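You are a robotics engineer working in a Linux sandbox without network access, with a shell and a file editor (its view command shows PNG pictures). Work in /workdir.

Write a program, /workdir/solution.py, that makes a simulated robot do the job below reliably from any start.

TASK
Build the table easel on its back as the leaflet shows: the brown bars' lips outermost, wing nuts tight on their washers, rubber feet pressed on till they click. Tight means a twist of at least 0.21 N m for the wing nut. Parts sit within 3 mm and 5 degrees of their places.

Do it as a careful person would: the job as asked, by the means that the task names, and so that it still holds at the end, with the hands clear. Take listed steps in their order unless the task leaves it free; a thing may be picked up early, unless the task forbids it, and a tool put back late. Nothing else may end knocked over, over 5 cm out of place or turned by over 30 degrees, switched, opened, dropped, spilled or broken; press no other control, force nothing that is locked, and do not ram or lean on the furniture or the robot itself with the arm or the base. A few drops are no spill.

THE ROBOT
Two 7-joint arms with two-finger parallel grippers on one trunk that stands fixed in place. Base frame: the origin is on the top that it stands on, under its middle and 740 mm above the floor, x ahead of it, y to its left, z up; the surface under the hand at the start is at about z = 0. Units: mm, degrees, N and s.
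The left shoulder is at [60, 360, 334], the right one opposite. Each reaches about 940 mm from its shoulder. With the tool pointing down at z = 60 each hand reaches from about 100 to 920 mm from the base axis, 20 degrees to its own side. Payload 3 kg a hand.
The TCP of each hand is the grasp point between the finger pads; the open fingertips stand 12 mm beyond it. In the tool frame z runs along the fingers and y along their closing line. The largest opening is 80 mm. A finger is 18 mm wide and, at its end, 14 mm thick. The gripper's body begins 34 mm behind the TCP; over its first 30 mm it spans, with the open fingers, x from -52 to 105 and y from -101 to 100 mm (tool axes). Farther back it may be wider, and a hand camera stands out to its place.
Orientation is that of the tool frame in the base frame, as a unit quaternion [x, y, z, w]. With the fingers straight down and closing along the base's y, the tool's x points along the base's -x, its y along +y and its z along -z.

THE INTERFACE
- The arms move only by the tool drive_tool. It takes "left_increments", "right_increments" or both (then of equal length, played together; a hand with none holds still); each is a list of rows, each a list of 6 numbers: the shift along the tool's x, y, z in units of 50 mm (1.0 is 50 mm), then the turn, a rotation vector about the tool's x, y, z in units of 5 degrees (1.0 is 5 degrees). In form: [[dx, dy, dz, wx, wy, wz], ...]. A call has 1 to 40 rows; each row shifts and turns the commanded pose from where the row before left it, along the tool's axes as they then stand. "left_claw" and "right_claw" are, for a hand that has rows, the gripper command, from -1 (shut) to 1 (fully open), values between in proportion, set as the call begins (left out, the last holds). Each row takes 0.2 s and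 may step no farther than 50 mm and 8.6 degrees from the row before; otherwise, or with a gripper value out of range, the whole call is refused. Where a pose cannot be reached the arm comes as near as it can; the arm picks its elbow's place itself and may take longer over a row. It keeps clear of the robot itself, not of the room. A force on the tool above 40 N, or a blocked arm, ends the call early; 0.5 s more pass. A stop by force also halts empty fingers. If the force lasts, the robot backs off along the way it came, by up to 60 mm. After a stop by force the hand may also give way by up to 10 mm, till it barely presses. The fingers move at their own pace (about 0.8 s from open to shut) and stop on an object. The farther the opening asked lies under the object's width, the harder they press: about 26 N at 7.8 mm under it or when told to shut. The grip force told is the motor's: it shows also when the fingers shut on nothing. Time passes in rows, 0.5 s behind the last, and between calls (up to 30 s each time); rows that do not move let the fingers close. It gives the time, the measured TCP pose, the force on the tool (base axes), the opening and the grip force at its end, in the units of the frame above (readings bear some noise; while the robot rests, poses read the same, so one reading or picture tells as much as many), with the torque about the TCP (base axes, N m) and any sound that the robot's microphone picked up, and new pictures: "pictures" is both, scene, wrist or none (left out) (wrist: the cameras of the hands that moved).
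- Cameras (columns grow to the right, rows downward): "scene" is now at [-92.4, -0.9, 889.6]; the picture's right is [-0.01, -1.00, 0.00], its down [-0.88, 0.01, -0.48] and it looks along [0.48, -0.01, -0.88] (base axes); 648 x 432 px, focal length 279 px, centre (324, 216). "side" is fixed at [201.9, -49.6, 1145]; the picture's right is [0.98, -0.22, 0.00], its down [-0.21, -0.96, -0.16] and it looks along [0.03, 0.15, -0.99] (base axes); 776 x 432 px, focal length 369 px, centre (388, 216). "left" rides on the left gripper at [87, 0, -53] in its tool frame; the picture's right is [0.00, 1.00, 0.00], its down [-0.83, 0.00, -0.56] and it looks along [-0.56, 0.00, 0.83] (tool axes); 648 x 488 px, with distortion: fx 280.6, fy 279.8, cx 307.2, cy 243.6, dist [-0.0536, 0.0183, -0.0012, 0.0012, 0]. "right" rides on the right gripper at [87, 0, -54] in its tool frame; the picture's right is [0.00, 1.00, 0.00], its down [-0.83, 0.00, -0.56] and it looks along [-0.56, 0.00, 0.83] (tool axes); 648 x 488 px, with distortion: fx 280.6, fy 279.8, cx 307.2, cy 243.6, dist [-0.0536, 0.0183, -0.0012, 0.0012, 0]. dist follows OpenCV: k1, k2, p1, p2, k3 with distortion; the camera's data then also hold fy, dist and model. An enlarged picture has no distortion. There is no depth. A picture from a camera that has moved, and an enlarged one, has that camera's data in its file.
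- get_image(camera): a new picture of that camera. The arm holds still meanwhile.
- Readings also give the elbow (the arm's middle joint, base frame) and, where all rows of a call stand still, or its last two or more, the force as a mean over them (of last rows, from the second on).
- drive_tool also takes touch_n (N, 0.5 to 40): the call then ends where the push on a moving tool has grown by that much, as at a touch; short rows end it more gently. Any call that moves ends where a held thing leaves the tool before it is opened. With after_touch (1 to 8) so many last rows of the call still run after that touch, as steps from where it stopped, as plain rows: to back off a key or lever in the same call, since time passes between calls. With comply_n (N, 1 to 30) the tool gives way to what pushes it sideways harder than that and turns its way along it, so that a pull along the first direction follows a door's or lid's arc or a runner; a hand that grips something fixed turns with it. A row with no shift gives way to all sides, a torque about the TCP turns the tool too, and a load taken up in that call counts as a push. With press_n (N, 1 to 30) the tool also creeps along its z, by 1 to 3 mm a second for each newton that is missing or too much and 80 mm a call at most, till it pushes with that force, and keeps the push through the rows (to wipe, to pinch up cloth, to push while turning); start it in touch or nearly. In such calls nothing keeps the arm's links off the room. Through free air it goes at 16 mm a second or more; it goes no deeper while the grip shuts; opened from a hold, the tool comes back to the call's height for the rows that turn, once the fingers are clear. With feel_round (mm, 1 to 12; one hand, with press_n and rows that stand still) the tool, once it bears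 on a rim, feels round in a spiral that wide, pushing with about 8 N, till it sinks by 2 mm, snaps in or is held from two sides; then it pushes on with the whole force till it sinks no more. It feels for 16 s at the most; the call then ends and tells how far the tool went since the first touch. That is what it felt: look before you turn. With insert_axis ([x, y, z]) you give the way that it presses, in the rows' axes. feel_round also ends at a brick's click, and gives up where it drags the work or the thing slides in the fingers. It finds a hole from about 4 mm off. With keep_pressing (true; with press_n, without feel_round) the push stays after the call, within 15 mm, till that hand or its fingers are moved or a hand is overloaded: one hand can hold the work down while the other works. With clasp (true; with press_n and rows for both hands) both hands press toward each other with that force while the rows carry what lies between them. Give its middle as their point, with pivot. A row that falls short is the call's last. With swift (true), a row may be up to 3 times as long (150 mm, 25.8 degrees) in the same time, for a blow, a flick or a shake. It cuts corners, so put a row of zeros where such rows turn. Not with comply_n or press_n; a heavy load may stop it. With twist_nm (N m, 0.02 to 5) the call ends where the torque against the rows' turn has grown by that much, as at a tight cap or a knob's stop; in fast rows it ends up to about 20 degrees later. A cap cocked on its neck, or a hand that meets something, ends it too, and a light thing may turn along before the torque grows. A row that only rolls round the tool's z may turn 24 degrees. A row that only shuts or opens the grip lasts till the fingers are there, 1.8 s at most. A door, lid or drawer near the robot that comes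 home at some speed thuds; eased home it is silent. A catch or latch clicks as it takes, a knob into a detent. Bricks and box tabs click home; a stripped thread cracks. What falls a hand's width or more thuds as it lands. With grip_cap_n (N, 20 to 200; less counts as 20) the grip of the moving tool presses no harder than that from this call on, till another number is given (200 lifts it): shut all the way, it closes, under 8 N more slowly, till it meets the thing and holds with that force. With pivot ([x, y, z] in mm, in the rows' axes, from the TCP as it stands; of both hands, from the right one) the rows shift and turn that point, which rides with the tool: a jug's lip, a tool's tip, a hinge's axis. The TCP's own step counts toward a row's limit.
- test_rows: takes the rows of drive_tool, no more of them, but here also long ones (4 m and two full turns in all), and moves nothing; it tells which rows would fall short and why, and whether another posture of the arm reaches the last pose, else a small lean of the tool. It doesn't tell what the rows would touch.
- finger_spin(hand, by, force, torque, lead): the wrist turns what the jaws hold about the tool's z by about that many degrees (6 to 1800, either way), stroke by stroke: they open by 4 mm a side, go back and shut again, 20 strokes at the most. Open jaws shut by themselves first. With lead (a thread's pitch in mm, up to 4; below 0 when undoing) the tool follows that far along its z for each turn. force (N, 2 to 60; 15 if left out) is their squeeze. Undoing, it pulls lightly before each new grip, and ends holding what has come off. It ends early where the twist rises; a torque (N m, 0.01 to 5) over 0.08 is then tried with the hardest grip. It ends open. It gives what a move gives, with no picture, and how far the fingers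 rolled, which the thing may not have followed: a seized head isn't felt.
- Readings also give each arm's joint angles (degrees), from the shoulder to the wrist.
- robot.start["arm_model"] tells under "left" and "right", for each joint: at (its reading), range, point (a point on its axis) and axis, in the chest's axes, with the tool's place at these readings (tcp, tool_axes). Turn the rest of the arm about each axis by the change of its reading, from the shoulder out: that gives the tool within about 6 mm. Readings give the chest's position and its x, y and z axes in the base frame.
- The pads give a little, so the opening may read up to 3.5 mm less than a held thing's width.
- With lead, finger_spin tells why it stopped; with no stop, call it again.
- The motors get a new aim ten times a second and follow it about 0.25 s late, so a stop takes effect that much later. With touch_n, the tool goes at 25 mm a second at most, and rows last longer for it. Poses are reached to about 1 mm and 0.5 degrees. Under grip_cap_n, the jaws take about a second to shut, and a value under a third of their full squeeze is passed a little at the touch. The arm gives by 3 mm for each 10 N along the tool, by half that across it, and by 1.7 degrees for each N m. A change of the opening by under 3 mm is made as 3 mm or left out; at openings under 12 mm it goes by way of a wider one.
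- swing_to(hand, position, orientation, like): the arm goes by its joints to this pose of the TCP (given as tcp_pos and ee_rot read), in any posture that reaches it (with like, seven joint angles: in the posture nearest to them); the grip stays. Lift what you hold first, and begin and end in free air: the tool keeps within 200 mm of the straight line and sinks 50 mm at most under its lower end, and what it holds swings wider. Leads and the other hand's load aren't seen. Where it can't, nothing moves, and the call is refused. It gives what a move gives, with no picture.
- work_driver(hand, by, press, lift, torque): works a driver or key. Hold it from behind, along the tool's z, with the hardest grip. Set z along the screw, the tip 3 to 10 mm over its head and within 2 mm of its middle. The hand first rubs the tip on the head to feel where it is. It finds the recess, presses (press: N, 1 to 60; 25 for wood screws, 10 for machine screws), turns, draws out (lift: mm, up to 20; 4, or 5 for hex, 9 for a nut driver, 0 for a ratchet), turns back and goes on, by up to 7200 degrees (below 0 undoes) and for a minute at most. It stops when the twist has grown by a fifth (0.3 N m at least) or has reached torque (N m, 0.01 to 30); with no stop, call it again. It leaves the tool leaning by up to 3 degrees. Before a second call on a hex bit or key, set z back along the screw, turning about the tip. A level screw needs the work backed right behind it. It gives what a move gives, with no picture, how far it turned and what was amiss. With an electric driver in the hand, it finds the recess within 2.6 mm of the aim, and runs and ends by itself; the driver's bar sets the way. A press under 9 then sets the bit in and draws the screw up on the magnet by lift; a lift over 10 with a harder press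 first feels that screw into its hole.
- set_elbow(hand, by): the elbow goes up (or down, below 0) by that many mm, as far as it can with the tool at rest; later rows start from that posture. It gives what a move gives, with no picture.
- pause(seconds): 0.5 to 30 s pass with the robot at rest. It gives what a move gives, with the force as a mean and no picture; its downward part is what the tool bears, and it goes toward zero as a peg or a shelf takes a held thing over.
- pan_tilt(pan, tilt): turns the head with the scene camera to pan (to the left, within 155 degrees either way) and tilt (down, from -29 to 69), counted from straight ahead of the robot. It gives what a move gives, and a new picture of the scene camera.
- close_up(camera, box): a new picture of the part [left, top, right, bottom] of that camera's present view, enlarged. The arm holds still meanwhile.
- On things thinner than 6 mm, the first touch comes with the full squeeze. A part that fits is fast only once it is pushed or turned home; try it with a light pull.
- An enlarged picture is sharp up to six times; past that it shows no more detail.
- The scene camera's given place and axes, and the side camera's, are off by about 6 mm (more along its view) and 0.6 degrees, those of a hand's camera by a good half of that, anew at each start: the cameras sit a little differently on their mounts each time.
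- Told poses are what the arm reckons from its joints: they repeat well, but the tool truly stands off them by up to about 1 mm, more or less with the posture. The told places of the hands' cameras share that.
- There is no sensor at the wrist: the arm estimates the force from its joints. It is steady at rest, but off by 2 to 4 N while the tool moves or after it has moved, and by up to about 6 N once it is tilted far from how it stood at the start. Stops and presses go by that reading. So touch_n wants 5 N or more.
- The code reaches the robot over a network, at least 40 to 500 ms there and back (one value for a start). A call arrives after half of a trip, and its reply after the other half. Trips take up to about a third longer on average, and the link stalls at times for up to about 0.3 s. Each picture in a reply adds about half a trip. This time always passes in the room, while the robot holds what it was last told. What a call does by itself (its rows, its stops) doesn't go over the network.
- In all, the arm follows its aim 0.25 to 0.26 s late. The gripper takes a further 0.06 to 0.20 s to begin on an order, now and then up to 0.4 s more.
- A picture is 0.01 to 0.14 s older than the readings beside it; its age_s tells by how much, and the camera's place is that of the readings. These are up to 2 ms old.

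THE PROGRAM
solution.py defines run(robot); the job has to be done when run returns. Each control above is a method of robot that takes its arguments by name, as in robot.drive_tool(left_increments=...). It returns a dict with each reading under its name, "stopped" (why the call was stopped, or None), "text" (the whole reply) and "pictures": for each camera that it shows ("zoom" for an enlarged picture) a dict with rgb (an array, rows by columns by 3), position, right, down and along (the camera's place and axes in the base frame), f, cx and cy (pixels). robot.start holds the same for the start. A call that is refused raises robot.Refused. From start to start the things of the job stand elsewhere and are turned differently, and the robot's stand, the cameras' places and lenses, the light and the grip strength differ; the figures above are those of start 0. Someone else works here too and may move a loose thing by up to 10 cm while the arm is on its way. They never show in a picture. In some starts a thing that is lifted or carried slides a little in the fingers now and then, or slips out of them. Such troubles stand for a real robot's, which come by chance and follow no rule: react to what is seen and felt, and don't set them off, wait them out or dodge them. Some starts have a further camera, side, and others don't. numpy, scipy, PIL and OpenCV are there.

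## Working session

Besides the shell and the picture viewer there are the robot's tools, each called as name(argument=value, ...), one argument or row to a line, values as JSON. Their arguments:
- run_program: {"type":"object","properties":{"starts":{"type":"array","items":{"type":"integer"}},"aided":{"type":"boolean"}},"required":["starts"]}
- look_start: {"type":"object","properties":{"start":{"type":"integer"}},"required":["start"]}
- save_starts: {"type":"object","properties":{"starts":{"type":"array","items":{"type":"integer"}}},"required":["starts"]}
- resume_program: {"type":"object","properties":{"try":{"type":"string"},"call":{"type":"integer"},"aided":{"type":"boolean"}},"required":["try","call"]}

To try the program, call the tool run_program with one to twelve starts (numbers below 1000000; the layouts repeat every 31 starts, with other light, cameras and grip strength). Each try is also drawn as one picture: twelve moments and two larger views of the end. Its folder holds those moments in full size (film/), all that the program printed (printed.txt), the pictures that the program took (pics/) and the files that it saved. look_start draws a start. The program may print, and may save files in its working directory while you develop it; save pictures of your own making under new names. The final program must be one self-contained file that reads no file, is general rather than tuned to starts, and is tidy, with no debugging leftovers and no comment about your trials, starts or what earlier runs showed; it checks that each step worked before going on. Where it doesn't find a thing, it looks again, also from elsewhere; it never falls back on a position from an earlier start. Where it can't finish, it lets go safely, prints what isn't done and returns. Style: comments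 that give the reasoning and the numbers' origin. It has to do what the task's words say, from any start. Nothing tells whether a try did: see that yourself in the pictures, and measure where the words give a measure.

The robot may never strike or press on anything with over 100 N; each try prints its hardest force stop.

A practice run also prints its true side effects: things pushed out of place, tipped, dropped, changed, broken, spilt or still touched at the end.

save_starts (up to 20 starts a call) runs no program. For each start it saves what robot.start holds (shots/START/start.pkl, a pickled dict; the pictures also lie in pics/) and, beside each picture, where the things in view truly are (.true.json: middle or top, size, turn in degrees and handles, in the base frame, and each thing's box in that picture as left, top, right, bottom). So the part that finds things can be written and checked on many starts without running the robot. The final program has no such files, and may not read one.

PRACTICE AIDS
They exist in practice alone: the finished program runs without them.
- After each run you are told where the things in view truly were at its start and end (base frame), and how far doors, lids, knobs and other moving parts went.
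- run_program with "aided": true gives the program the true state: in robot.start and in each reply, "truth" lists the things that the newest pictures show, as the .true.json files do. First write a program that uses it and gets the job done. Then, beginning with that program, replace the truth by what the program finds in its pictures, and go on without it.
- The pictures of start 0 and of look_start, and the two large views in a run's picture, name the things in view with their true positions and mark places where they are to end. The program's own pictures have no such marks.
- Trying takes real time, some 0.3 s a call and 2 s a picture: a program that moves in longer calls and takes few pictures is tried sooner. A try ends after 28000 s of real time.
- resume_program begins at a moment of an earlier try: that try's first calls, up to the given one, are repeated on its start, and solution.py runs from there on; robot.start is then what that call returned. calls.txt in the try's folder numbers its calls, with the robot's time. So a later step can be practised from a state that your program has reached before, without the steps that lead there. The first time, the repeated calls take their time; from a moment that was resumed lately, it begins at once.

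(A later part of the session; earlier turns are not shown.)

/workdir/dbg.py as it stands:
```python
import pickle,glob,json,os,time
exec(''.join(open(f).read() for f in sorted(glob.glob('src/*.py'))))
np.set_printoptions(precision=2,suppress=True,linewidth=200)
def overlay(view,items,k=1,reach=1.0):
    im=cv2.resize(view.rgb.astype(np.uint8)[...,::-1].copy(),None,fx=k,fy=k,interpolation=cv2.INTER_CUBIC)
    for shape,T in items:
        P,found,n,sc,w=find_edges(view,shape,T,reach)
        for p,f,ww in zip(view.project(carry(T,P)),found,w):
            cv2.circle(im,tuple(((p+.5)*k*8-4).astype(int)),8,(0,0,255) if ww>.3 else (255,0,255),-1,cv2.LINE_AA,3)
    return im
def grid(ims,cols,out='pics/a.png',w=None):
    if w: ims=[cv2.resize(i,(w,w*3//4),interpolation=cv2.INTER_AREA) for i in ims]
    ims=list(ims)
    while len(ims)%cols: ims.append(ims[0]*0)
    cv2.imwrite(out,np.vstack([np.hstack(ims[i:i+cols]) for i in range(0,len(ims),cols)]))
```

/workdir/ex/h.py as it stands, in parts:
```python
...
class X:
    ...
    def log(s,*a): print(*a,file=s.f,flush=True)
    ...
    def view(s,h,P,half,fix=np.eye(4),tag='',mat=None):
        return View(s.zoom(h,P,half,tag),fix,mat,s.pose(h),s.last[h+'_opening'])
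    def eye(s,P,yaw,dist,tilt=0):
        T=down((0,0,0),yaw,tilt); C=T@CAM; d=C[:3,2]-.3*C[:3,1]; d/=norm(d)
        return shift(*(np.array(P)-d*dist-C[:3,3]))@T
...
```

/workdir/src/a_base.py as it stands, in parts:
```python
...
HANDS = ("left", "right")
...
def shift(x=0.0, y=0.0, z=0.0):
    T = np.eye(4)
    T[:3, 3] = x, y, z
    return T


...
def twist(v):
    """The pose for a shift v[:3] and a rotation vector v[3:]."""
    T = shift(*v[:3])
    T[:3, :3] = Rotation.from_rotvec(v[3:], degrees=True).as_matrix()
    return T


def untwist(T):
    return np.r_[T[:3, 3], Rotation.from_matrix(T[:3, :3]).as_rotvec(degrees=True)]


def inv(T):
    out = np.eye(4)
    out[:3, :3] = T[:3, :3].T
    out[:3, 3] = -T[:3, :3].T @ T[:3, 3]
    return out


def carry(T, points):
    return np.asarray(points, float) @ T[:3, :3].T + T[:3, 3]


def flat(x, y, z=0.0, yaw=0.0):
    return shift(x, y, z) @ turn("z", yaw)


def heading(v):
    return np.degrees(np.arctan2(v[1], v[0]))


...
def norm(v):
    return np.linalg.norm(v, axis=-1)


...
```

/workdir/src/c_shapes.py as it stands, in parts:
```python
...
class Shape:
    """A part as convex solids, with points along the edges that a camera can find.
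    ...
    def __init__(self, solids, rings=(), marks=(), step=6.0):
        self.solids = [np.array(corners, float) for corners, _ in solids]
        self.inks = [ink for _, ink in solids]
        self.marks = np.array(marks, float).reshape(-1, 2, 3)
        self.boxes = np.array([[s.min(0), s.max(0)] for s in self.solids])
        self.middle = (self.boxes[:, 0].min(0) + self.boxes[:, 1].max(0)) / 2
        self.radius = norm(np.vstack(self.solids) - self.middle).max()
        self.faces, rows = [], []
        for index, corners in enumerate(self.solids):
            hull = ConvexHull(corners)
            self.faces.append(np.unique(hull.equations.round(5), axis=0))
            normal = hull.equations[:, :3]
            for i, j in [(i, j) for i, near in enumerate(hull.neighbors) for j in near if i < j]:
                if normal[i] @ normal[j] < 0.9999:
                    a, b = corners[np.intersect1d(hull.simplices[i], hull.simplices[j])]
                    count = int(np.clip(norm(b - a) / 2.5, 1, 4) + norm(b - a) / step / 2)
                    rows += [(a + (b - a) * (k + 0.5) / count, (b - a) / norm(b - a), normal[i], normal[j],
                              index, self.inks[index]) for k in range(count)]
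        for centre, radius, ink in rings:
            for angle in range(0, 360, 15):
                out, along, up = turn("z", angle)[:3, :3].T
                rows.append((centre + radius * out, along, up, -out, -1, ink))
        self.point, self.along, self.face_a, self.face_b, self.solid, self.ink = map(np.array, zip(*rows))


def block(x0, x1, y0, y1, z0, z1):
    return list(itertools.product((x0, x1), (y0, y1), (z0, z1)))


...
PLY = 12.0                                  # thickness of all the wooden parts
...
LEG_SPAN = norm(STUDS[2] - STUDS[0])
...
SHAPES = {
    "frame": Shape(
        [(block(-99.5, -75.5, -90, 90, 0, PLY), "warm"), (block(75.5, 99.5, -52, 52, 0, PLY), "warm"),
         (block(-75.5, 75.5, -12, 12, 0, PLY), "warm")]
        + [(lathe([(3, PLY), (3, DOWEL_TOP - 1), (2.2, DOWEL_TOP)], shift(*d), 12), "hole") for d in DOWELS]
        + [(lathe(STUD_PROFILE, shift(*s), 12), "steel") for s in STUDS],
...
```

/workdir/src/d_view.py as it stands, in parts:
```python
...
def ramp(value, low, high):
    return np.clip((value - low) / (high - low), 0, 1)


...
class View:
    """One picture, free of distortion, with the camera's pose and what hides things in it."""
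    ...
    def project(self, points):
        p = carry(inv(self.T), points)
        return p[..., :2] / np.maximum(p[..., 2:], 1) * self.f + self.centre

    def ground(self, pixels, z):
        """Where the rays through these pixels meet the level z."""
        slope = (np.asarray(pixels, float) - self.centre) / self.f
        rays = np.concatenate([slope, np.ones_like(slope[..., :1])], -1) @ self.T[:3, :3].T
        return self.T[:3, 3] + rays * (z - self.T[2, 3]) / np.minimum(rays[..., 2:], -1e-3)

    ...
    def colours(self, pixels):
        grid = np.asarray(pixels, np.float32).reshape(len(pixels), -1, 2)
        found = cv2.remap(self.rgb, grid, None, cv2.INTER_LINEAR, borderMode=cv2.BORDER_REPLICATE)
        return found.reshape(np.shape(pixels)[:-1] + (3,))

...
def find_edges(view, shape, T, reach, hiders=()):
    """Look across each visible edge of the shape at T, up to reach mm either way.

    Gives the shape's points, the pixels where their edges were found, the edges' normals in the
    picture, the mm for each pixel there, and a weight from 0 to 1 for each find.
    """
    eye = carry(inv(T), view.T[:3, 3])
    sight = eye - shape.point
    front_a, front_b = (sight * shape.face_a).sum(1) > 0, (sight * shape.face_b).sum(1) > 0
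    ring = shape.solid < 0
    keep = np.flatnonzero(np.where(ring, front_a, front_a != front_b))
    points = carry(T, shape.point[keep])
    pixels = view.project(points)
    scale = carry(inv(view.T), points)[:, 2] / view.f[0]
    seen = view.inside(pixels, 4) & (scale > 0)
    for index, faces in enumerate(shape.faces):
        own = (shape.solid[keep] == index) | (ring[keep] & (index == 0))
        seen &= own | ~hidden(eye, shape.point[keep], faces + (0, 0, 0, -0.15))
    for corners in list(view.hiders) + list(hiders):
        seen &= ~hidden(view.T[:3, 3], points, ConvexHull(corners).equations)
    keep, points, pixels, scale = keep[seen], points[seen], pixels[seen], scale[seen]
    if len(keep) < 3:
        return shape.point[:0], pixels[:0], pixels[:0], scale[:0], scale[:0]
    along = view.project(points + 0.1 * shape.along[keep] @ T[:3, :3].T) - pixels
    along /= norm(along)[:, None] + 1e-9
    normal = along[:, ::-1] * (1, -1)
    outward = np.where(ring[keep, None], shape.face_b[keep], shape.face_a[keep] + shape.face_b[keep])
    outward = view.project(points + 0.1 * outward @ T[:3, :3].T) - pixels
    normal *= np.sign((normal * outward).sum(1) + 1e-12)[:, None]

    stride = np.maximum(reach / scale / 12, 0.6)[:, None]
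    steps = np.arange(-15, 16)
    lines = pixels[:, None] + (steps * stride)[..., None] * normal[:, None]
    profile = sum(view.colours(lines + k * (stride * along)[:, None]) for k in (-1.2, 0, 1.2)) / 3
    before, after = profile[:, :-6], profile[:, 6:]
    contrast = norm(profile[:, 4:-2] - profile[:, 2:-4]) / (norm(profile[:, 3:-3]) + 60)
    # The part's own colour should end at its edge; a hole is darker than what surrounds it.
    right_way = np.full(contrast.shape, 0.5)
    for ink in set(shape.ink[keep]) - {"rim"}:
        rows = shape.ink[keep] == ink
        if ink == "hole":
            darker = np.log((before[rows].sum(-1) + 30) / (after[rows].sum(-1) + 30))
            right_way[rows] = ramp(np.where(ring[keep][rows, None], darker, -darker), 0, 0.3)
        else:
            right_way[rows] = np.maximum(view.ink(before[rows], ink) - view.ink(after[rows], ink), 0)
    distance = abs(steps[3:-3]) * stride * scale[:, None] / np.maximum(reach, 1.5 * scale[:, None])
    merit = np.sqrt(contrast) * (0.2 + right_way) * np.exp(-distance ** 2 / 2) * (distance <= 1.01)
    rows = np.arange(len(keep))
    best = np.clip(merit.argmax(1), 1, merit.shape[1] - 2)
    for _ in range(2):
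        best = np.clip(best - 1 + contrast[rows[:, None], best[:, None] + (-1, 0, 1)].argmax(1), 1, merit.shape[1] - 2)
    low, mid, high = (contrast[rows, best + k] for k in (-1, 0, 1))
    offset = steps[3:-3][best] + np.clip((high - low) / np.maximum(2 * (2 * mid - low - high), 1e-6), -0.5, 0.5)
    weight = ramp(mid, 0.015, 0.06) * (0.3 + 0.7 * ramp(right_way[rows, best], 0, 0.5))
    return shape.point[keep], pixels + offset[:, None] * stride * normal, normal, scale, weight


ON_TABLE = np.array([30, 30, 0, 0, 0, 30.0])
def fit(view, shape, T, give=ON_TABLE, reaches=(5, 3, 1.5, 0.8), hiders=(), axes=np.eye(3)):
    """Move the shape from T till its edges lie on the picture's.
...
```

```bash
cd /workdir && cut -c1-260 $(ls -d runs/* | tail -1)/log.txt
```

```text
1 1.5 drive_tool l [531.7 272.6 374.1] err [-0.5  -0.3  -0.1   0.   -0.11  0.  ] F [ 1.3 -1.8  0.4] M [0.26 0.21 0.03] open 80.0 0.1  
2 4.0 swing_to l [350.8 519.3 400.1] err [ 0.8  -0.7   0.1  -0.    0.23  0.23] F [-0.3 -0.1 -0.3] M [ 0.17  0.12 -0.2 ] open 80.0 0.0  
3 5.1 drive_tool r [ 568.8 -264.7  364.8] err [-0.5  0.  -0.2  0.   0.   0. ] F [ 0.7  1.4 -1.5] M [-0.34 -0.14 -0.12] open 80.0 0.0  
4 8.3 swing_to r [207.  146.3 129.6] err [-0.25  0.33 -0.4  -0.14 -0.08 -0.01] F [-0.1  1.2 -1. ] M [-0.29 -0.1   0.04] open 80.0 0.0  
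5 9.6 drive_tool r [207.  145.7  39.9] err [-0.25 -0.27 -0.1  -0.11  0.03  0.14] F [ 0.8  0.1 -1. ] M [-0.06  0.11 -0.11] open 45.0 0.0  
6 zoom 0 frame near
7 12.1 drive_tool r [207.4 146.1  12.4] err [ 0.15  0.13  7.4  -0.11  0.03  0.14] F [ 0.7 -1.   1.2] M [-0.01 -0.13 -0.1 ] open 45.0 0.0 STOP stopped in row 7 (right hand): the force on the tool changed by as much as was asked; the commanded pose now lies on t
8 13.0 drive_tool r [207.3 146.3  12.4] err [ 0.05  0.33  7.4  -0.11  0.03  0.14] F [ 0.6 -0.9  0.2] M [-0.04 -0.11 -0.08] open 45.0 0.1  
9 13.9 drive_tool r [207.5 146.1  13.7] err [ 0.25  0.13 -0.3  -0.11  0.03  0.14] F [1.4 0.  0.2] M [-0.11  0.12 -0.06] open 45.0 0.0  
10 15.2 drive_tool r [207.5 146.   13.6] err [ 0.25  0.03 -0.4  -0.11  0.03 -0.01] F [ 1.  -0.3  0.4] M [-0.09  0.34 -0.15] open 21.8 26.2  
11 16.7 drive_tool r [206.8 145.6  53.8] err [-0.45 -0.37 -0.2  -0.11  0.03  0.14] F [ 0.4  0.8 -3.2] M [-0.12  0.03  0.1 ] open 21.8 25.7  
12 zoom 1 frame held
13 20.2 drive_tool r [290.  129.5  54.6] err [ 0.   -0.5   0.6  -0.    0.    0.32] F [-0.1  0.  -2.2] M [-0.12 -0.04 -0.14] open 21.8 25.9  
14 21.9 drive_tool r [289.6 129.4  13.9] err [-0.4  -0.6  -0.1   0.32  0.   -0.16] F [ 1.5 -0.6 -2.7] M [-0.1   0.04 -0.08] open 21.8 25.9  
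15 23.2 drive_tool r [289.8 129.2  13.6] err [-0.2  -0.8  -0.4   0.16  0.   -0.16] F [1.  0.5 0. ] M [-0.14 -0.04 -0.18] open 44.8 0.0  
16 24.7 drive_tool r [289.9 128.9 113.7] err [-0.1  -1.1  -0.3   0.32  0.   -0.16] F [ 1.5 -0.6 -1. ] M [-0.09  0.18 -0.1 ] open 44.8 0.0  
17 26.8 swing_to r [289.9  56.2 159.6] err [-0.1  -0.44 -0.15  0.2  -0.32 -0.06] F [ 0.6  0.5 -1.3] M [-0.09  0.24  0.01] open 44.8 0.0  
18 zoom 2 frame
19 29.6 swing_to r [363.9 130.1 159.7] err [ 0.54  0.1  -0.05  0.02 -0.08  0.11] F [-0.4  0.1 -0.8] M [-0.15  0.   -0.06] open 44.8 0.0  
20 zoom 3 frame
21 32.2 swing_to r [289.9 203.5 159.5] err [-0.1   0.14 -0.25  0.13  0.15 -0.11] F [ 0.5 -1.5 -1.7] M [ 0.03 -0.07 -0.18] open 44.8 0.1  
22 zoom 4 frame
23 34.8 swing_to r [216.7 129.6 159.8] err [ 0.06 -0.4   0.05  0.32 -0.04  0.17] F [ 2.  -0.4 -1.4] M [-0.11  0.13  0.01] open 44.8 0.0  
24 zoom 5 frame
25 40.2 swing_to r [308.7 110.9 157.5] err [-0.48  0.08  0.17 -0.09 -0.21 -0.03] F [ 0.5  0.9 -1.2] M [-0.3   0.03  0.05] open 44.8 0.0  
26 zoom 6 frame
27 47.5 swing_to r [270.5 110.6 156.9] err [-0.32 -0.22 -0.43 -0.09  0.21 -0.23] F [ 1.3 -0.3 -0.7] M [-0.23  0.2   0.  ] open 44.8 0.1  
28 zoom 7 frame
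29 52.5 swing_to r [ 400.4 -350.3  350.3] err [ 0.4  -0.3   0.3  -0.11 -0.11  0.11] F [ 1.  -0.6 -2. ] M [-0.09  0.04 -0.08] open 44.8 0.0  
30 55.7 swing_to l [291.   57.2 160.3] err [1.   0.56 0.55 0.04 0.   0.  ] F [-0.3 -1.5 -0.8] M [ 0.27  0.02 -0.13] open 80.0 0.1  
31 zoom 8 frame
32 58.5 swing_to l [363.7 130.3 159.5] err [ 0.34  0.3  -0.25 -0.23  0.04  0.04] F [-1.8 -2.4  0.3] M [ 0.22 -0.14 -0.16] open 80.0 0.1  
33 zoom 9 frame
34 62.8 swing_to l [290.3 204.  159.8] err [ 0.3   0.64  0.05 -0.36 -0.29  0.22] F [ 1.4 -3.1  1. ] M [ 0.28  0.13 -0.21] open 80.0 0.1  
35 zoom 10 frame
36 67.3 swing_to l [217.  130.4 160.4] err [ 0.36  0.4   0.65  0.02 -0.04 -0.11] F [ 0.1 -0.5  3.6] M [ 0.21  0.2  -0.07] open 80.0 0.1  
37 zoom 11 frame
38 71.6 swing_to l [309.9 111.7 158. ] err [ 0.72  0.88  0.67  0.26  0.02 -0.03] F [ 1.3 -3.6  0.7] M [ 0.39  0.15 -0.12] open 80.0 0.0  
39 zoom 12 frame
40 74.8 swing_to l [309.9 149.6 157.6] err [ 0.72  0.42  0.27 -0.   -0.    0.03] F [-1.4 -1.8  1.1] M [ 0.21 -0.26 -0.16] open 80.0 0.1  
41 zoom 13 frame
42 79.0 swing_to l [578.1 494.3  96.4] err [ 0.44 -0.2   0.6  -0.13 -0.08 -0.09] F [ 0.2 -2.4 -0.1] M [ 0.34  0.21 -0.23] open 80.0 0.1  
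43 zoom 14 stick
44 81.5 swing_to l [390.4 461.3  95.4] err [-0.15 -0.2  -0.4  -0.02  0.15 -0.11] F [ 0.5 -0.3  0.7] M [ 0.1   0.16 -0.18] open 80.0 0.0  
45 zoom 15 stick
46 83.1 swing_to l [330.  409.7  95.5] err [-0.24 -0.33 -0.3   0.21  0.04 -0.15] F [ 0.6 -2.3 -1.1] M [ 0.27  0.22 -0.09] open 80.0 0.1  
47 zoom 16 stick
48 85.5 swing_to l [520.1 419.2  95.7] err [ 0.12 -0.77 -0.1  -0.02  0.04 -0.11] F [-1.3  0.  -2.7] M [-0.04  0.31 -0.11] open 80.0 0.0  
49 zoom 17 stick
REFUSED it found no way there; nothing moved [   2.4   19.2    4.2 -129.6    1.2  128.8   50.8] [ -38.47   15.     -3.16 -152.24 -147.82  210.39 -117.  ]
50 91.4 drive_tool l [276.6 291.1  95.6] err [-0.15 -0.92 -0.2   0.12 -0.21 -0.2 ] F [-1.4  1.7 -0.2] M [-0.15 -0.11 -0.1 ] open 80.0 0.2  
51 zoom 18 stick
52 97.3 swing_to l [463.2 256.   96.1] err [-0.05  0.23  0.3  -0.21  0.04  0.25] F [-2.9 -1.9  1. ] M [ 0.21 -0.12 -0.16] open 80.0 0.0  
53 zoom 19 stick
```

```bash
cd /workdir && sed -n 7p runs/011_start0/log.txt | cut -c150-; cat > t.py <<'EOF'
from dbg import *
Z=pickle.load(open('runs/011_start0/zooms.pkl','rb'))
print(Z[0]['pic']['rgb'].shape)
grid([Z[i]['pic']['rgb'][...,::-1] for i in (0,1,14,15,16,17)],3)
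EOF
python3 t.py
```

```text
 in row 7 (right hand): the force on the tool changed by as much as was asked; the commanded pose now lies on the row's line, as far along as the tool got ["stopped in row 7 (right hand): the force on the tool changed by as much as was asked; the commanded pose now lies on the row's line, as far along as the tool got"]
(488, 648, 3)
```

View /workdir/pics/a.png

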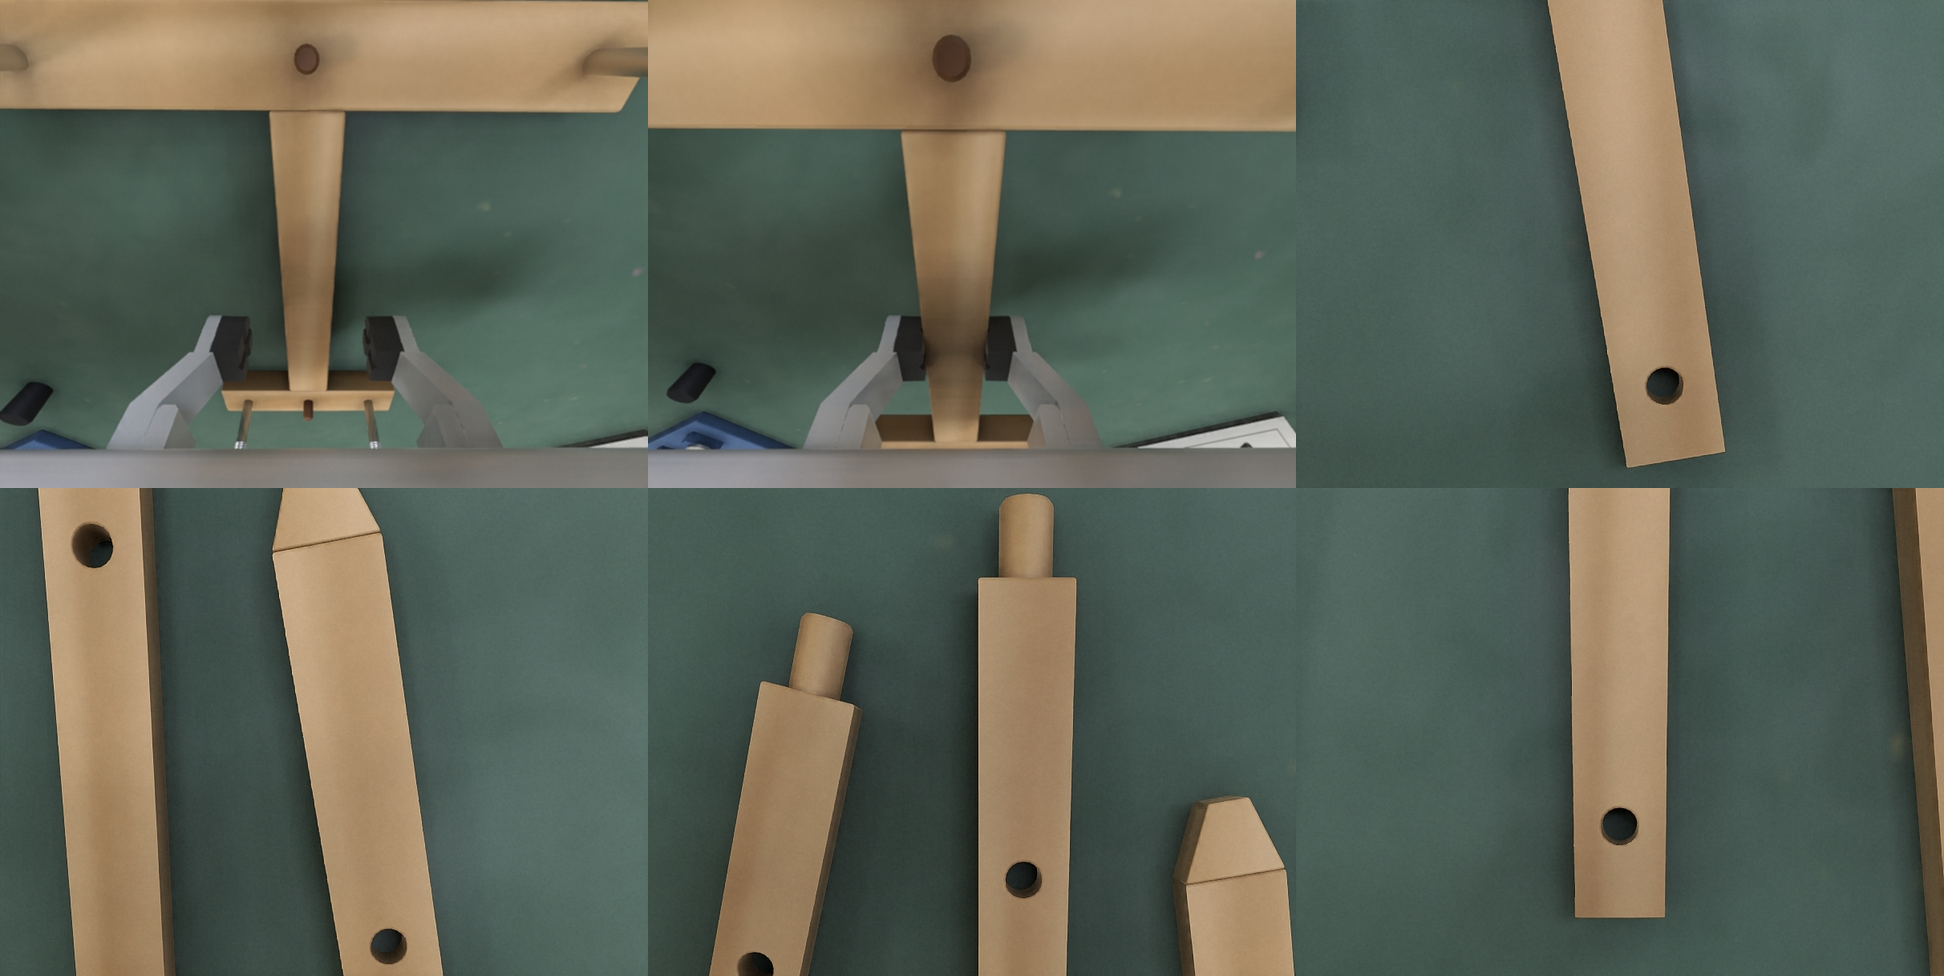

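```bash
cd /workdir && python3 - <<'EOF'
s=open('src/d_view.py').read()
s=s.replace("""    keep = np.flatnonzero(np.where(ring, front_a, front_a != front_b))
""","""    # Besides the outline, a flat top shows against its own flanks, which get less light.
    crease = shape.brim & front_a & front_b
    keep = np.flatnonzero(np.where(ring, front_a, front_a != front_b) | crease)
""")
s=s.replace("""    outward = np.where(ring[keep, None], shape.face_b[keep], shape.face_a[keep] + shape.face_b[keep])
""","""    level = (ring | shape.brim)[keep]
    outward = np.where(level[:, None], shape.face_b[keep], shape.face_a[keep] + shape.face_b[keep])
""")
s=s.replace("""    right_way = np.full(contrast.shape, 0.5)
    for ink in set(shape.ink[keep]) - {"rim"}:
        rows = shape.ink[keep] == ink
        if ink == "hole":
            darker = np.log((before[rows].sum(-1) + 30) / (after[rows].sum(-1) + 30))
            right_way[rows] = ramp(np.where(ring[keep][rows, None], darker, -darker), 0, 0.3)
        else:
            right_way[rows] = np.maximum(view.ink(before[rows], ink) - view.ink(after[rows], ink), 0)
""","""    darker = np.log((before.sum(-1) + 30) / (after.sum(-1) + 30))
    right_way = np.full(contrast.shape, 0.5)
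    for ink in set(shape.ink[keep]) - {"rim"}:
        rows = shape.ink[keep] == ink
        if ink == "hole":
            right_way[rows] = ramp(np.where(ring[keep][rows, None], darker[rows], -darker[rows]), 0, 0.3)
        else:
            own = view.ink(before[rows], ink)
            ends = np.maximum(own - view.ink(after[rows], ink), 0) * ~crease[keep][rows, None]
            right_way[rows] = np.maximum(ends, own * ramp(darker[rows], 0, 0.4) * shape.brim[keep][rows, None])
""")
s=s.replace("(0.2 + right_way)","(0.1 + right_way)").replace("(0.3 + 0.7 * ramp(right_way[rows, best], 0, 0.5))","(0.1 + 0.9 * ramp(right_way[rows, best], 0, 0.5))")
open('src/d_view.py','w').write(s)
s=open('src/c_shapes.py').read()
s=s.replace("""                    rows += [(a + (b - a) * (k + 0.5) / count, (b - a) / norm(b - a), normal[i], normal[j],
                              index, self.inks[index]) for k in range(count)]""","""                    lower, upper = sorted((normal[i], normal[j]), key=lambda face: face[2])
                    rows += [(a + (b - a) * (k + 0.5) / count, (b - a) / norm(b - a), upper, lower,
                              index, self.inks[index]) for k in range(count)]""")
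s=s.replace("""map(np.array, zip(*rows))
""","""map(np.array, zip(*rows))
        self.brim = (self.face_a[:, 2] > 0.99) & (abs(self.face_b[:, 2]) < 0.01) & (self.ink == "warm")
""")
s=s.replace("block(-75.5, 75.5, -12, 12, 0, PLY)","block(-75.5, 75.5, -11, 11, 0, PLY)")
open('src/c_shapes.py','w').write(s)
open('dbg.py','a').write('''
def mkview(z,fix=np.eye(4),mat=None):
    return View(z['pic'],fix,mat,z['tool'],z['opening'])
def bundle(items,poses,fixes,free_fix=(),gives=None,reaches=(4,2,1,.8),report=True):
    """items: (view, hand, shape, pose key); poses/fixes dicts updated in place"""
    keys=sorted(poses); 
    for reach in reaches:
        data=[]
        for v,h,sh,k in items:
            v.T=v.told@fixes[h]; data.append(find_edges(v,sh,poses[k],reach))
        def unpack(x):
            P={k:poses[k]@twist(x[6*i:6*i+6]*((gives or {}).get(k,ON_TABLE)>0)) for i,k in enumerate(keys)}
            F=dict(fixes); 
            for i,h in enumerate(free_fix): F[h]=fixes[h]@twist(x[6*(len(keys)+i):][:6])
            return P,F
        def res(x,raw=False):
            P,F=unpack(x); out=[]
            for (v,h,sh,k),(p,f,n,sc,w) in zip(items,data):
                v.T=v.told@F[h]; e=((v.project(carry(P[k],p))-f)*n).sum(1)*sc
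                out.append(e if raw else e*np.sqrt(w))
            return out if raw else np.r_[np.concatenate(out),x*1e-3]
        x=least_squares(res,np.zeros(6*(len(keys)+len(free_fix))),loss='cauchy',f_scale=reach/4).x
        E=res(x,True); P,F=unpack(x); poses.update(P); fixes.update(F)
    if report:
        G={}
        for (v,h,sh,k),(p,f,n,sc,w),e in zip(items,data,E):
            idx=[np.argmin(norm(sh.point-q)) for q in p]
            for i,ww,ee in zip(idx,w,e):
                if ww>.4:
                    key=(k,int(sh.solid[i]),tuple(np.round(sh.face_a[i]).astype(int).tolist()),tuple(np.round(sh.face_b[i]).astype(int).tolist())) if sh.solid[i]>=0 else (k,-1,round(sh.point[i][0]/20),tuple(np.round(sh.face_b[i]).astype(int).tolist()))
                    G.setdefault(key,[]).append(ee)
        for k in sorted(G,key=str):
            if len(G[k])>=report: print(k,len(G[k]),'model-too-big %.2f sd %.2f'%(np.median(G[k]),np.std(G[k])))
    return E
''')
EOF
cat > t.py <<'EOF'
from dbg import *
Z=pickle.load(open('runs/011_start0/zooms.pkl','rb'))
items=[(mkview(z),z['hand'],SHAPES['frame'],'F') for z in Z[2:14]]
poses={'F':flat(290,129,0,-90)}; fixes={h:np.eye(4) for h in HANDS}
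for v,h,sh,k in items:
    T,s=fit(v,sh,poses['F'],give=np.array([30,30,10,0,0,30.]),reaches=(8,5,3,1.5,.8)); print(h,T[:3,3],heading(T[:,0]),s)
fixes['right']=pickle.load(open('fix_r0.pkl','rb'))
E=bundle(items,poses,fixes,HANDS,reaches=(8,6,4,2,1,.8),report=12)
print(poses['F'][:3,3],heading(poses['F'][:,0]),{h:untwist(f) for h,f in fixes.items()})
for v,h,sh,k in items:
    T,s=fit(v,sh,poses['F'],give=np.array([30,30,10,0,0,30.]),reaches=(1.5,.8)); print(h,T[:3,3],heading(T[:,0]),s)
pickle.dump(fixes,open('fix0.pkl','wb'))
grid([overlay(items[i][0],[(SHAPES['frame'],poses['F'])]) for i in (0,1,4,8)],2)
EOF
python3 t.py
```

```text
right [287.55 131.04  -4.93] -90.40147505348958 0.8727427227156502
right [288.31 126.78  -5.13] -90.4068005606914 0.8530459226983965
right [292.67 128.24  -4.85] -90.42736907372824 0.84591572254132
right [291.51 132.14  -5.38] -90.44257778939351 0.8215741110028641
right [288.8  126.97  -5.4 ] -90.4356427014301 0.8392352975648025
right [287.89 130.71  -5.26] -90.46075110827078 0.8313558063972954
left [294.61 131.41   0.  ] -90.35033359410339 0.8784757854531258
left [287.5  132.78  -0.19] -90.3854491741039 0.8671586715867159
left [285.64 125.61   0.03] -90.4096836646964 0.84814107020696
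left [292.69 124.07  -0.42] -90.36140691378947 0.8487084870848709
left [291.74 133.37  -1.31] -90.33467481598247 0.8781461320100008
left [285.34 130.45  -1.04] -90.37788794228423 0.8401920438957476
('F', 0, (0, 0, 1), (-1, 0, 0)) 155 model-too-big -0.01 sd 0.49
('F', 0, (0, 0, 1), (0, -1, 0)) 54 model-too-big -0.19 sd 0.22
('F', 0, (0, 0, 1), (0, 1, 0)) 59 model-too-big -0.14 sd 0.28
('F', 0, (0, 0, 1), (1, 0, 0)) 177 model-too-big 0.23 sd 0.42
('F', 0, (0, 1, 0), (1, 0, 0)) 55 model-too-big 0.32 sd 0.40
('F', 0, (1, 0, 0), (0, -1, 0)) 50 model-too-big 0.30 sd 0.42
('F', 0, (1, 0, 0), (0, 0, -1)) 177 model-too-big -0.08 sd 0.41
('F', 1, (-1, 0, 0), (0, -1, 0)) 55 model-too-big 0.36 sd 0.40
('F', 1, (-1, 0, 0), (0, 0, -1)) 114 model-too-big 0.01 sd 0.61
('F', 1, (0, 0, 1), (-1, 0, 0)) 118 model-too-big 0.21 sd 0.62
('F', 1, (0, 0, 1), (0, -1, 0)) 64 model-too-big -0.10 sd 0.22
('F', 1, (0, 0, 1), (0, 1, 0)) 67 model-too-big -0.03 sd 0.20
('F', 1, (0, 0, 1), (1, 0, 0)) 106 model-too-big -0.27 sd 0.45
('F', 1, (0, 1, 0), (-1, 0, 0)) 60 model-too-big 0.54 sd 0.26
('F', 2, (0, -1, 0), (0, 0, -1)) 64 model-too-big -0.01 sd 0.11
('F', 2, (0, 0, 1), (0, -1, 0)) 192 model-too-big -0.07 sd 0.19
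('F', 2, (0, 0, 1), (0, 1, 0)) 192 model-too-big -0.05 sd 0.17
('F', 2, (0, 1, 0), (0, 0, -1)) 48 model-too-big 0.01 sd 0.15
('F', 3, (-1, -1, 1), (-1, -1, 0)) 12 model-too-big -0.47 sd 0.30
('F', 3, (-1, 0, 1), (-1, 0, 0)) 24 model-too-big -0.50 sd 0.41
('F', 3, (-1, 1, 1), (-1, 1, 0)) 12 model-too-big -0.44 sd 0.27
('F', 3, (0, -1, 0), (0, -1, 0)) 27 model-too-big 0.12 sd 0.13
('F', 3, (0, 1, 0), (0, 1, 0)) 24 model-too-big 0.13 sd 0.17
('F', 3, (0, 1, 1), (0, 1, 0)) 14 model-too-big -0.21 sd 0.22
('F', 4, (0, -1, 0), (0, -1, 0)) 24 model-too-big 0.18 sd 0.17
('F', 4, (0, 1, 0), (0, 1, 0)) 24 model-too-big 0.11 sd 0.17
('F', 4, (0, 1, 1), (0, 1, 0)) 14 model-too-big -0.14 sd 0.25
('F', 4, (1, -1, 1), (1, -1, 0)) 12 model-too-big -0.36 sd 0.41
('F', 4, (1, 0, 1), (1, 0, 0)) 22 model-too-big -0.65 sd 0.42
('F', 4, (1, 1, 1), (1, 1, 0)) 12 model-too-big -0.22 sd 0.43
('F', 5, (-1, 0, 1), (-1, 0, 0)) 15 model-too-big 0.70 sd 0.43
('F', 5, (0, -1, 0), (-1, -1, 0)) 28 model-too-big 0.16 sd 0.51
('F', 5, (0, -1, 0), (0, 0, -1)) 19 model-too-big -0.84 sd 0.42
('F', 5, (0, 1, 0), (1, 1, 0)) 16 model-too-big -0.16 sd 0.47
('F', 5, (0, 1, 1), (0, 1, 0)) 14 model-too-big 0.71 sd 0.32
('F', 5, (1, 0, 0), (0, 0, -1)) 17 model-too-big -0.43 sd 0.63
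('F', 5, (1, 1, 0), (1, 0, 0)) 19 model-too-big 0.10 sd 0.52
('F', 6, (-1, 0, 1), (-1, 0, 0)) 14 model-too-big 0.63 sd 0.41
('F', 6, (-1, 1, 0), (0, 1, 0)) 24 model-too-big -0.08 sd 0.36
('F', 6, (0, -1, 1), (0, -1, 0)) 14 model-too-big 0.69 sd 0.32
('F', 6, (0, 1, 0), (0, 0, -1)) 16 model-too-big -0.54 sd 0.45
('F', 6, (1, -1, 0), (0, -1, 0)) 12 model-too-big 0.18 sd 0.32
('F', 6, (1, -1, 0), (1, 0, 0)) 19 model-too-big 0.35 sd 0.42
('F', 6, (1, 0, 0), (0, 0, -1)) 15 model-too-big -0.47 sd 0.70
('F', 7, (-1, 0, 0), (0, 0, -1)) 16 model-too-big -0.58 sd 0.53
('F', 7, (0, -1, 0), (0, -1, 0)) 12 model-too-big -0.15 sd 0.36
('F', 7, (0, -1, 0), (0, 0, -1)) 16 model-too-big -0.47 sd 0.31
('F', 7, (0, -1, 0), (1, -1, 0)) 24 model-too-big 0.02 sd 0.21
('F', 7, (0, 1, 0), (-1, 1, 0)) 30 model-too-big 0.08 sd 0.33
('F', 7, (0, 1, 1), (0, 1, 0)) 19 model-too-big 0.62 sd 0.35
('F', 7, (1, 0, 1), (1, 0, 0)) 17 model-too-big 0.61 sd 0.45
('F', 8, (-1, 0, 0), (0, 0, -1)) 13 model-too-big -0.58 sd 0.53
('F', 8, (0, -1, 0), (-1, -1, 0)) 25 model-too-big 0.26 sd 0.44
('F', 8, (0, -1, 1), (0, -1, 0)) 16 model-too-big 0.74 sd 0.29
('F', 8, (0, 1, 0), (0, 0, -1)) 14 model-too-big -0.40 sd 0.23
('F', 8, (0, 1, 0), (0, 1, 0)) 16 model-too-big -0.20 sd 0.27
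('F', 8, (0, 1, 0), (1, 1, 0)) 20 model-too-big -0.05 sd 0.53
('F', 8, (1, 0, 1), (1, 0, 0)) 17 model-too-big 0.58 sd 0.52
[290.07 129.01   0.  ] -91.07345375924415 {'left': array([-4.55,  1.97, -0.31, -0.18, -0.2 ,  0.68]), 'right': array([ 1.67,  1.39, -5.01, -0.36, -0.01,  0.69])}
right [290.01 129.28   0.16] -91.06484715582586 0.8145443552976135
right [289.83 129.33   0.11] -91.08552486243822 0.8508300635498617
right [290.2  129.91   0.46] -91.08139279635145 0.8571154094086244
right [289.98 129.57  -0.36] -91.1446652179058 0.8039774016754048
right [290.2  129.04   0.03] -91.04896534617939 0.8305335034584177
right [289.99 129.     0.27] -91.14806709694149 0.8434008745926207
left [290.11 128.7    0.65] -91.04721674916064 0.8637530325261712
left [290.11 128.29   0.59] -91.06650194273479 0.8472873102032075
left [290.09 128.39   0.7 ] -91.09237094048724 0.8719730416933694
left [290.08 128.58   0.3 ] -91.07423782632948 0.8294028611384049
left [290.07 128.75   0.3 ] -91.0146097506317 0.8807407407407407
left [289.96 128.98   0.66] -91.11263336454728 0.8401920438957476
```

View /workdir/pics/a.png

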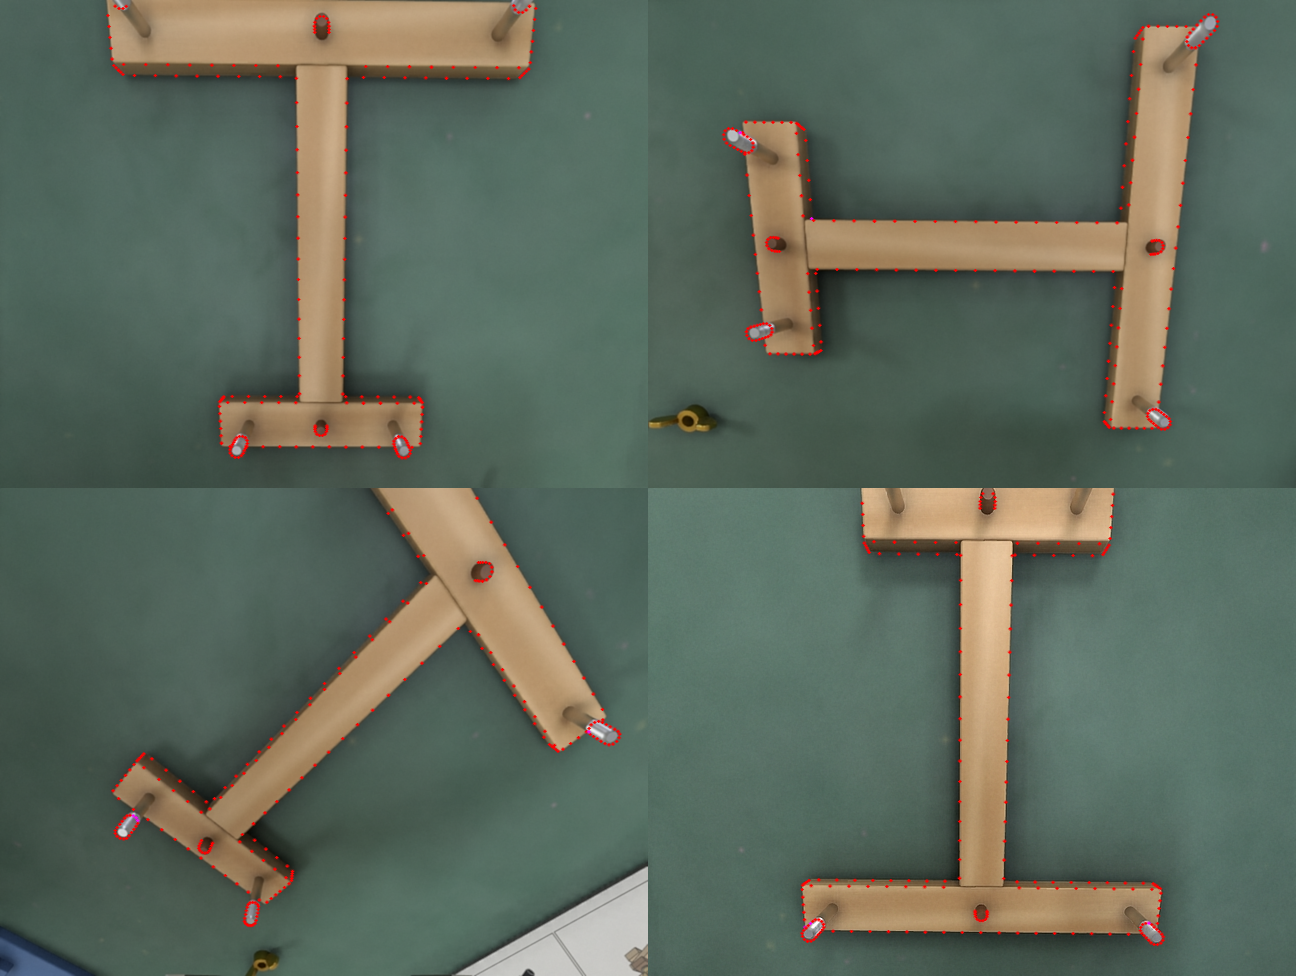

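```bash
cd /workdir && cat > t.py <<'EOF'
from dbg import *
Z=pickle.load(open('runs/011_start0/zooms.pkl','rb'))
fixes=pickle.load(open('fix0.pkl','rb'))
def strip(v,T,x0,x1,hw=16,z=12,k=8):
    X,Y=np.meshgrid(np.arange(x0,x1,1/k),np.arange(hw,-hw,-1/k))
    px=v.project(carry(T,np.stack([X,Y,0*X+z],-1)))
    im=v.colours(px).astype(np.uint8)[...,::-1].copy()
    for x in range(int(np.ceil(x0/5))*5,int(x1),5):
        u=int((x-x0)*k); cv2.line(im,(u,0),(u,8 if x%10 else 16),(0,255,255),1)
        if x%10==0: cv2.putText(im,str(x),(u-14,30),0,.4,(0,255,255),1)
    for y in range(-15,16,5): cv2.line(im,(0,int((hw-y)*k)),(10,int((hw-y)*k)),(0,255,255),1)
    return im
def holes(v,T,x):
    sh=Shape([(block(-1,1,-1,1,-5,-4),'none')],[(np.array([x,0,12.]),3.6,'hole')])
    U,s=fit(v,sh,T,give=np.array([30,30,0,0,0,0.]),reaches=(3,2,1,.6)); p,f,n,sc,w=find_edges(v,sh,U,.6); k=abs(p[:,2]-12)<.1
    g=carry(inv(T),v.ground(f[k],12)); c=g.mean(0); return c, np.median(norm(g-c))
ims=[]
for name,T0,idx in (('mast',flat(413,478,0,-170)@shift(-40.5),(14,15)),('leg',flat(354,415,0,3)@shift(25.5),(16,17)),('leg',flat(370,345,0,-11)@shift(25.5),(18,19))):
    sh=SHAPES[name]; items=[(mkview(Z[i]),'left',sh,name) for i in idx]; poses={name:T0}
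    bundle(items,poses,fixes,reaches=(4,2,1,.8),report=3); T=poses[name]; print(name,T[:3,3],heading(T[:,0]))
    span=175 if name=='mast' else LEG_SPAN
    for (v,*_),e in zip(items,(-1,1)): print('hole',holes(v,T,e*span/2))
    if name=='mast': ims+=[strip(items[0][0],T,-110,-60),strip(items[1][0],T,135,185)]
    else: ims+=[strip(items[0][0],T,-165,-115),strip(items[1][0],T,70,120)]
grid(ims,2)
EOF
python3 t.py
```

```text
('mast', -1, -4, (-1, 0, 0)) 4 model-too-big -0.14 sd 0.02
('mast', -1, -4, (-1, 1, 0)) 3 model-too-big -0.22 sd 0.02
('mast', -1, -4, (0, -1, 0)) 4 model-too-big 0.01 sd 0.07
('mast', -1, -4, (0, 1, 0)) 3 model-too-big -0.03 sd 0.28
('mast', -1, -5, (1, 0, 0)) 4 model-too-big 0.04 sd 0.03
('mast', -1, 4, (0, -1, 0)) 4 model-too-big 0.21 sd 0.08
('mast', -1, 4, (0, 1, 0)) 3 model-too-big -0.25 sd 0.06
('mast', -1, 4, (1, 0, 0)) 4 model-too-big -0.23 sd 0.05
('mast', -1, 4, (1, 1, 0)) 3 model-too-big -0.28 sd 0.02
('mast', -1, 5, (-1, 0, 0)) 4 model-too-big 0.19 sd 0.07
('mast', 0, (0, 0, 1), (0, -1, 0)) 17 model-too-big -0.34 sd 0.34
('mast', 0, (0, 0, 1), (0, 1, 0)) 17 model-too-big 0.57 sd 0.39
mast [449.57 482.53   0.  ] -170.39550237026074
hole (array([-87.6 ,   0.01,  12.  ]), np.float64(3.5456682521794765))
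hole (array([87.69,  0.23, 12.  ]), np.float64(3.57682100494283))
('leg', -1, -4, (-1, 0, 0)) 4 model-too-big -0.07 sd 0.01
('leg', -1, -4, (-1, 1, 0)) 3 model-too-big 0.00 sd 0.03
('leg', -1, -5, (1, 0, 0)) 4 model-too-big -0.06 sd 0.02
('leg', -1, -5, (1, 1, 0)) 3 model-too-big -0.02 sd 0.01
('leg', 0, (0, 0, 1), (-1, 0, 0)) 3 model-too-big 0.28 sd 0.20
('leg', 0, (0, 0, 1), (0, -1, 0)) 5 model-too-big 0.40 sd 0.58
('leg', 0, (0, 0, 1), (0, 1, 0)) 5 model-too-big -0.30 sd 0.58
('leg', 0, (0, 0, 1), (1, 0, 0)) 4 model-too-big 0.16 sd 0.11
leg [379.15 416.21   0.  ] 1.6908554835600713
hole (array([-89.52,  -0.04,  12.  ]), np.float64(3.563596793518938))
hole (array([89.68,  1.18, 12.  ]), np.float64(3.6026786907202233))
('leg', -1, -4, (-1, 0, 0)) 4 model-too-big -0.01 sd 0.05
('leg', -1, -4, (-1, 1, 0)) 3 model-too-big 0.11 sd 0.01
('leg', -1, -5, (1, 0, 0)) 4 model-too-big -0.13 sd 0.06
('leg', -1, -5, (1, 1, 0)) 3 model-too-big -0.01 sd 0.02
('leg', -1, 4, (0, -1, 0)) 3 model-too-big -0.02 sd 0.13
('leg', -1, 4, (1, 0, 0)) 4 model-too-big 0.08 sd 0.05
('leg', -1, 4, (1, 1, 0)) 3 model-too-big 0.02 sd 0.05
('leg', -1, 5, (-1, 0, 0)) 4 model-too-big -0.17 sd 0.02
('leg', -1, 5, (-1, 1, 0)) 3 model-too-big -0.11 sd 0.05
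('leg', 0, (-1, 0, 0), (0, -1, 0)) 5 model-too-big 1.07 sd 0.04
('leg', 0, (0, -1, 0), (0, 0, -1)) 9 model-too-big 0.09 sd 0.46
('leg', 0, (0, 0, 1), (-1, 0, 0)) 4 model-too-big 0.49 sd 0.11
('leg', 0, (0, 0, 1), (0, -1, 0)) 17 model-too-big 0.16 sd 0.47
('leg', 0, (0, 0, 1), (0, 1, 0)) 17 model-too-big -0.24 sd 0.46
('leg', 0, (0, 0, 1), (1, 0, 0)) 5 model-too-big 0.38 sd 0.09
('leg', 1, (0, -1, 0), (0, -1, 0)) 5 model-too-big 0.99 sd 0.09
('leg', 1, (0, 1, 0), (0, 1, 0)) 5 model-too-big -1.09 sd 0.05
leg [394.41 337.81   0.  ] -13.919713226351893
hole (array([-89.47,  -0.1 ,  12.  ]), np.float64(3.578782181231022))
hole (array([89.42, -0.01, 12.  ]), np.float64(3.5371324920459255))
```

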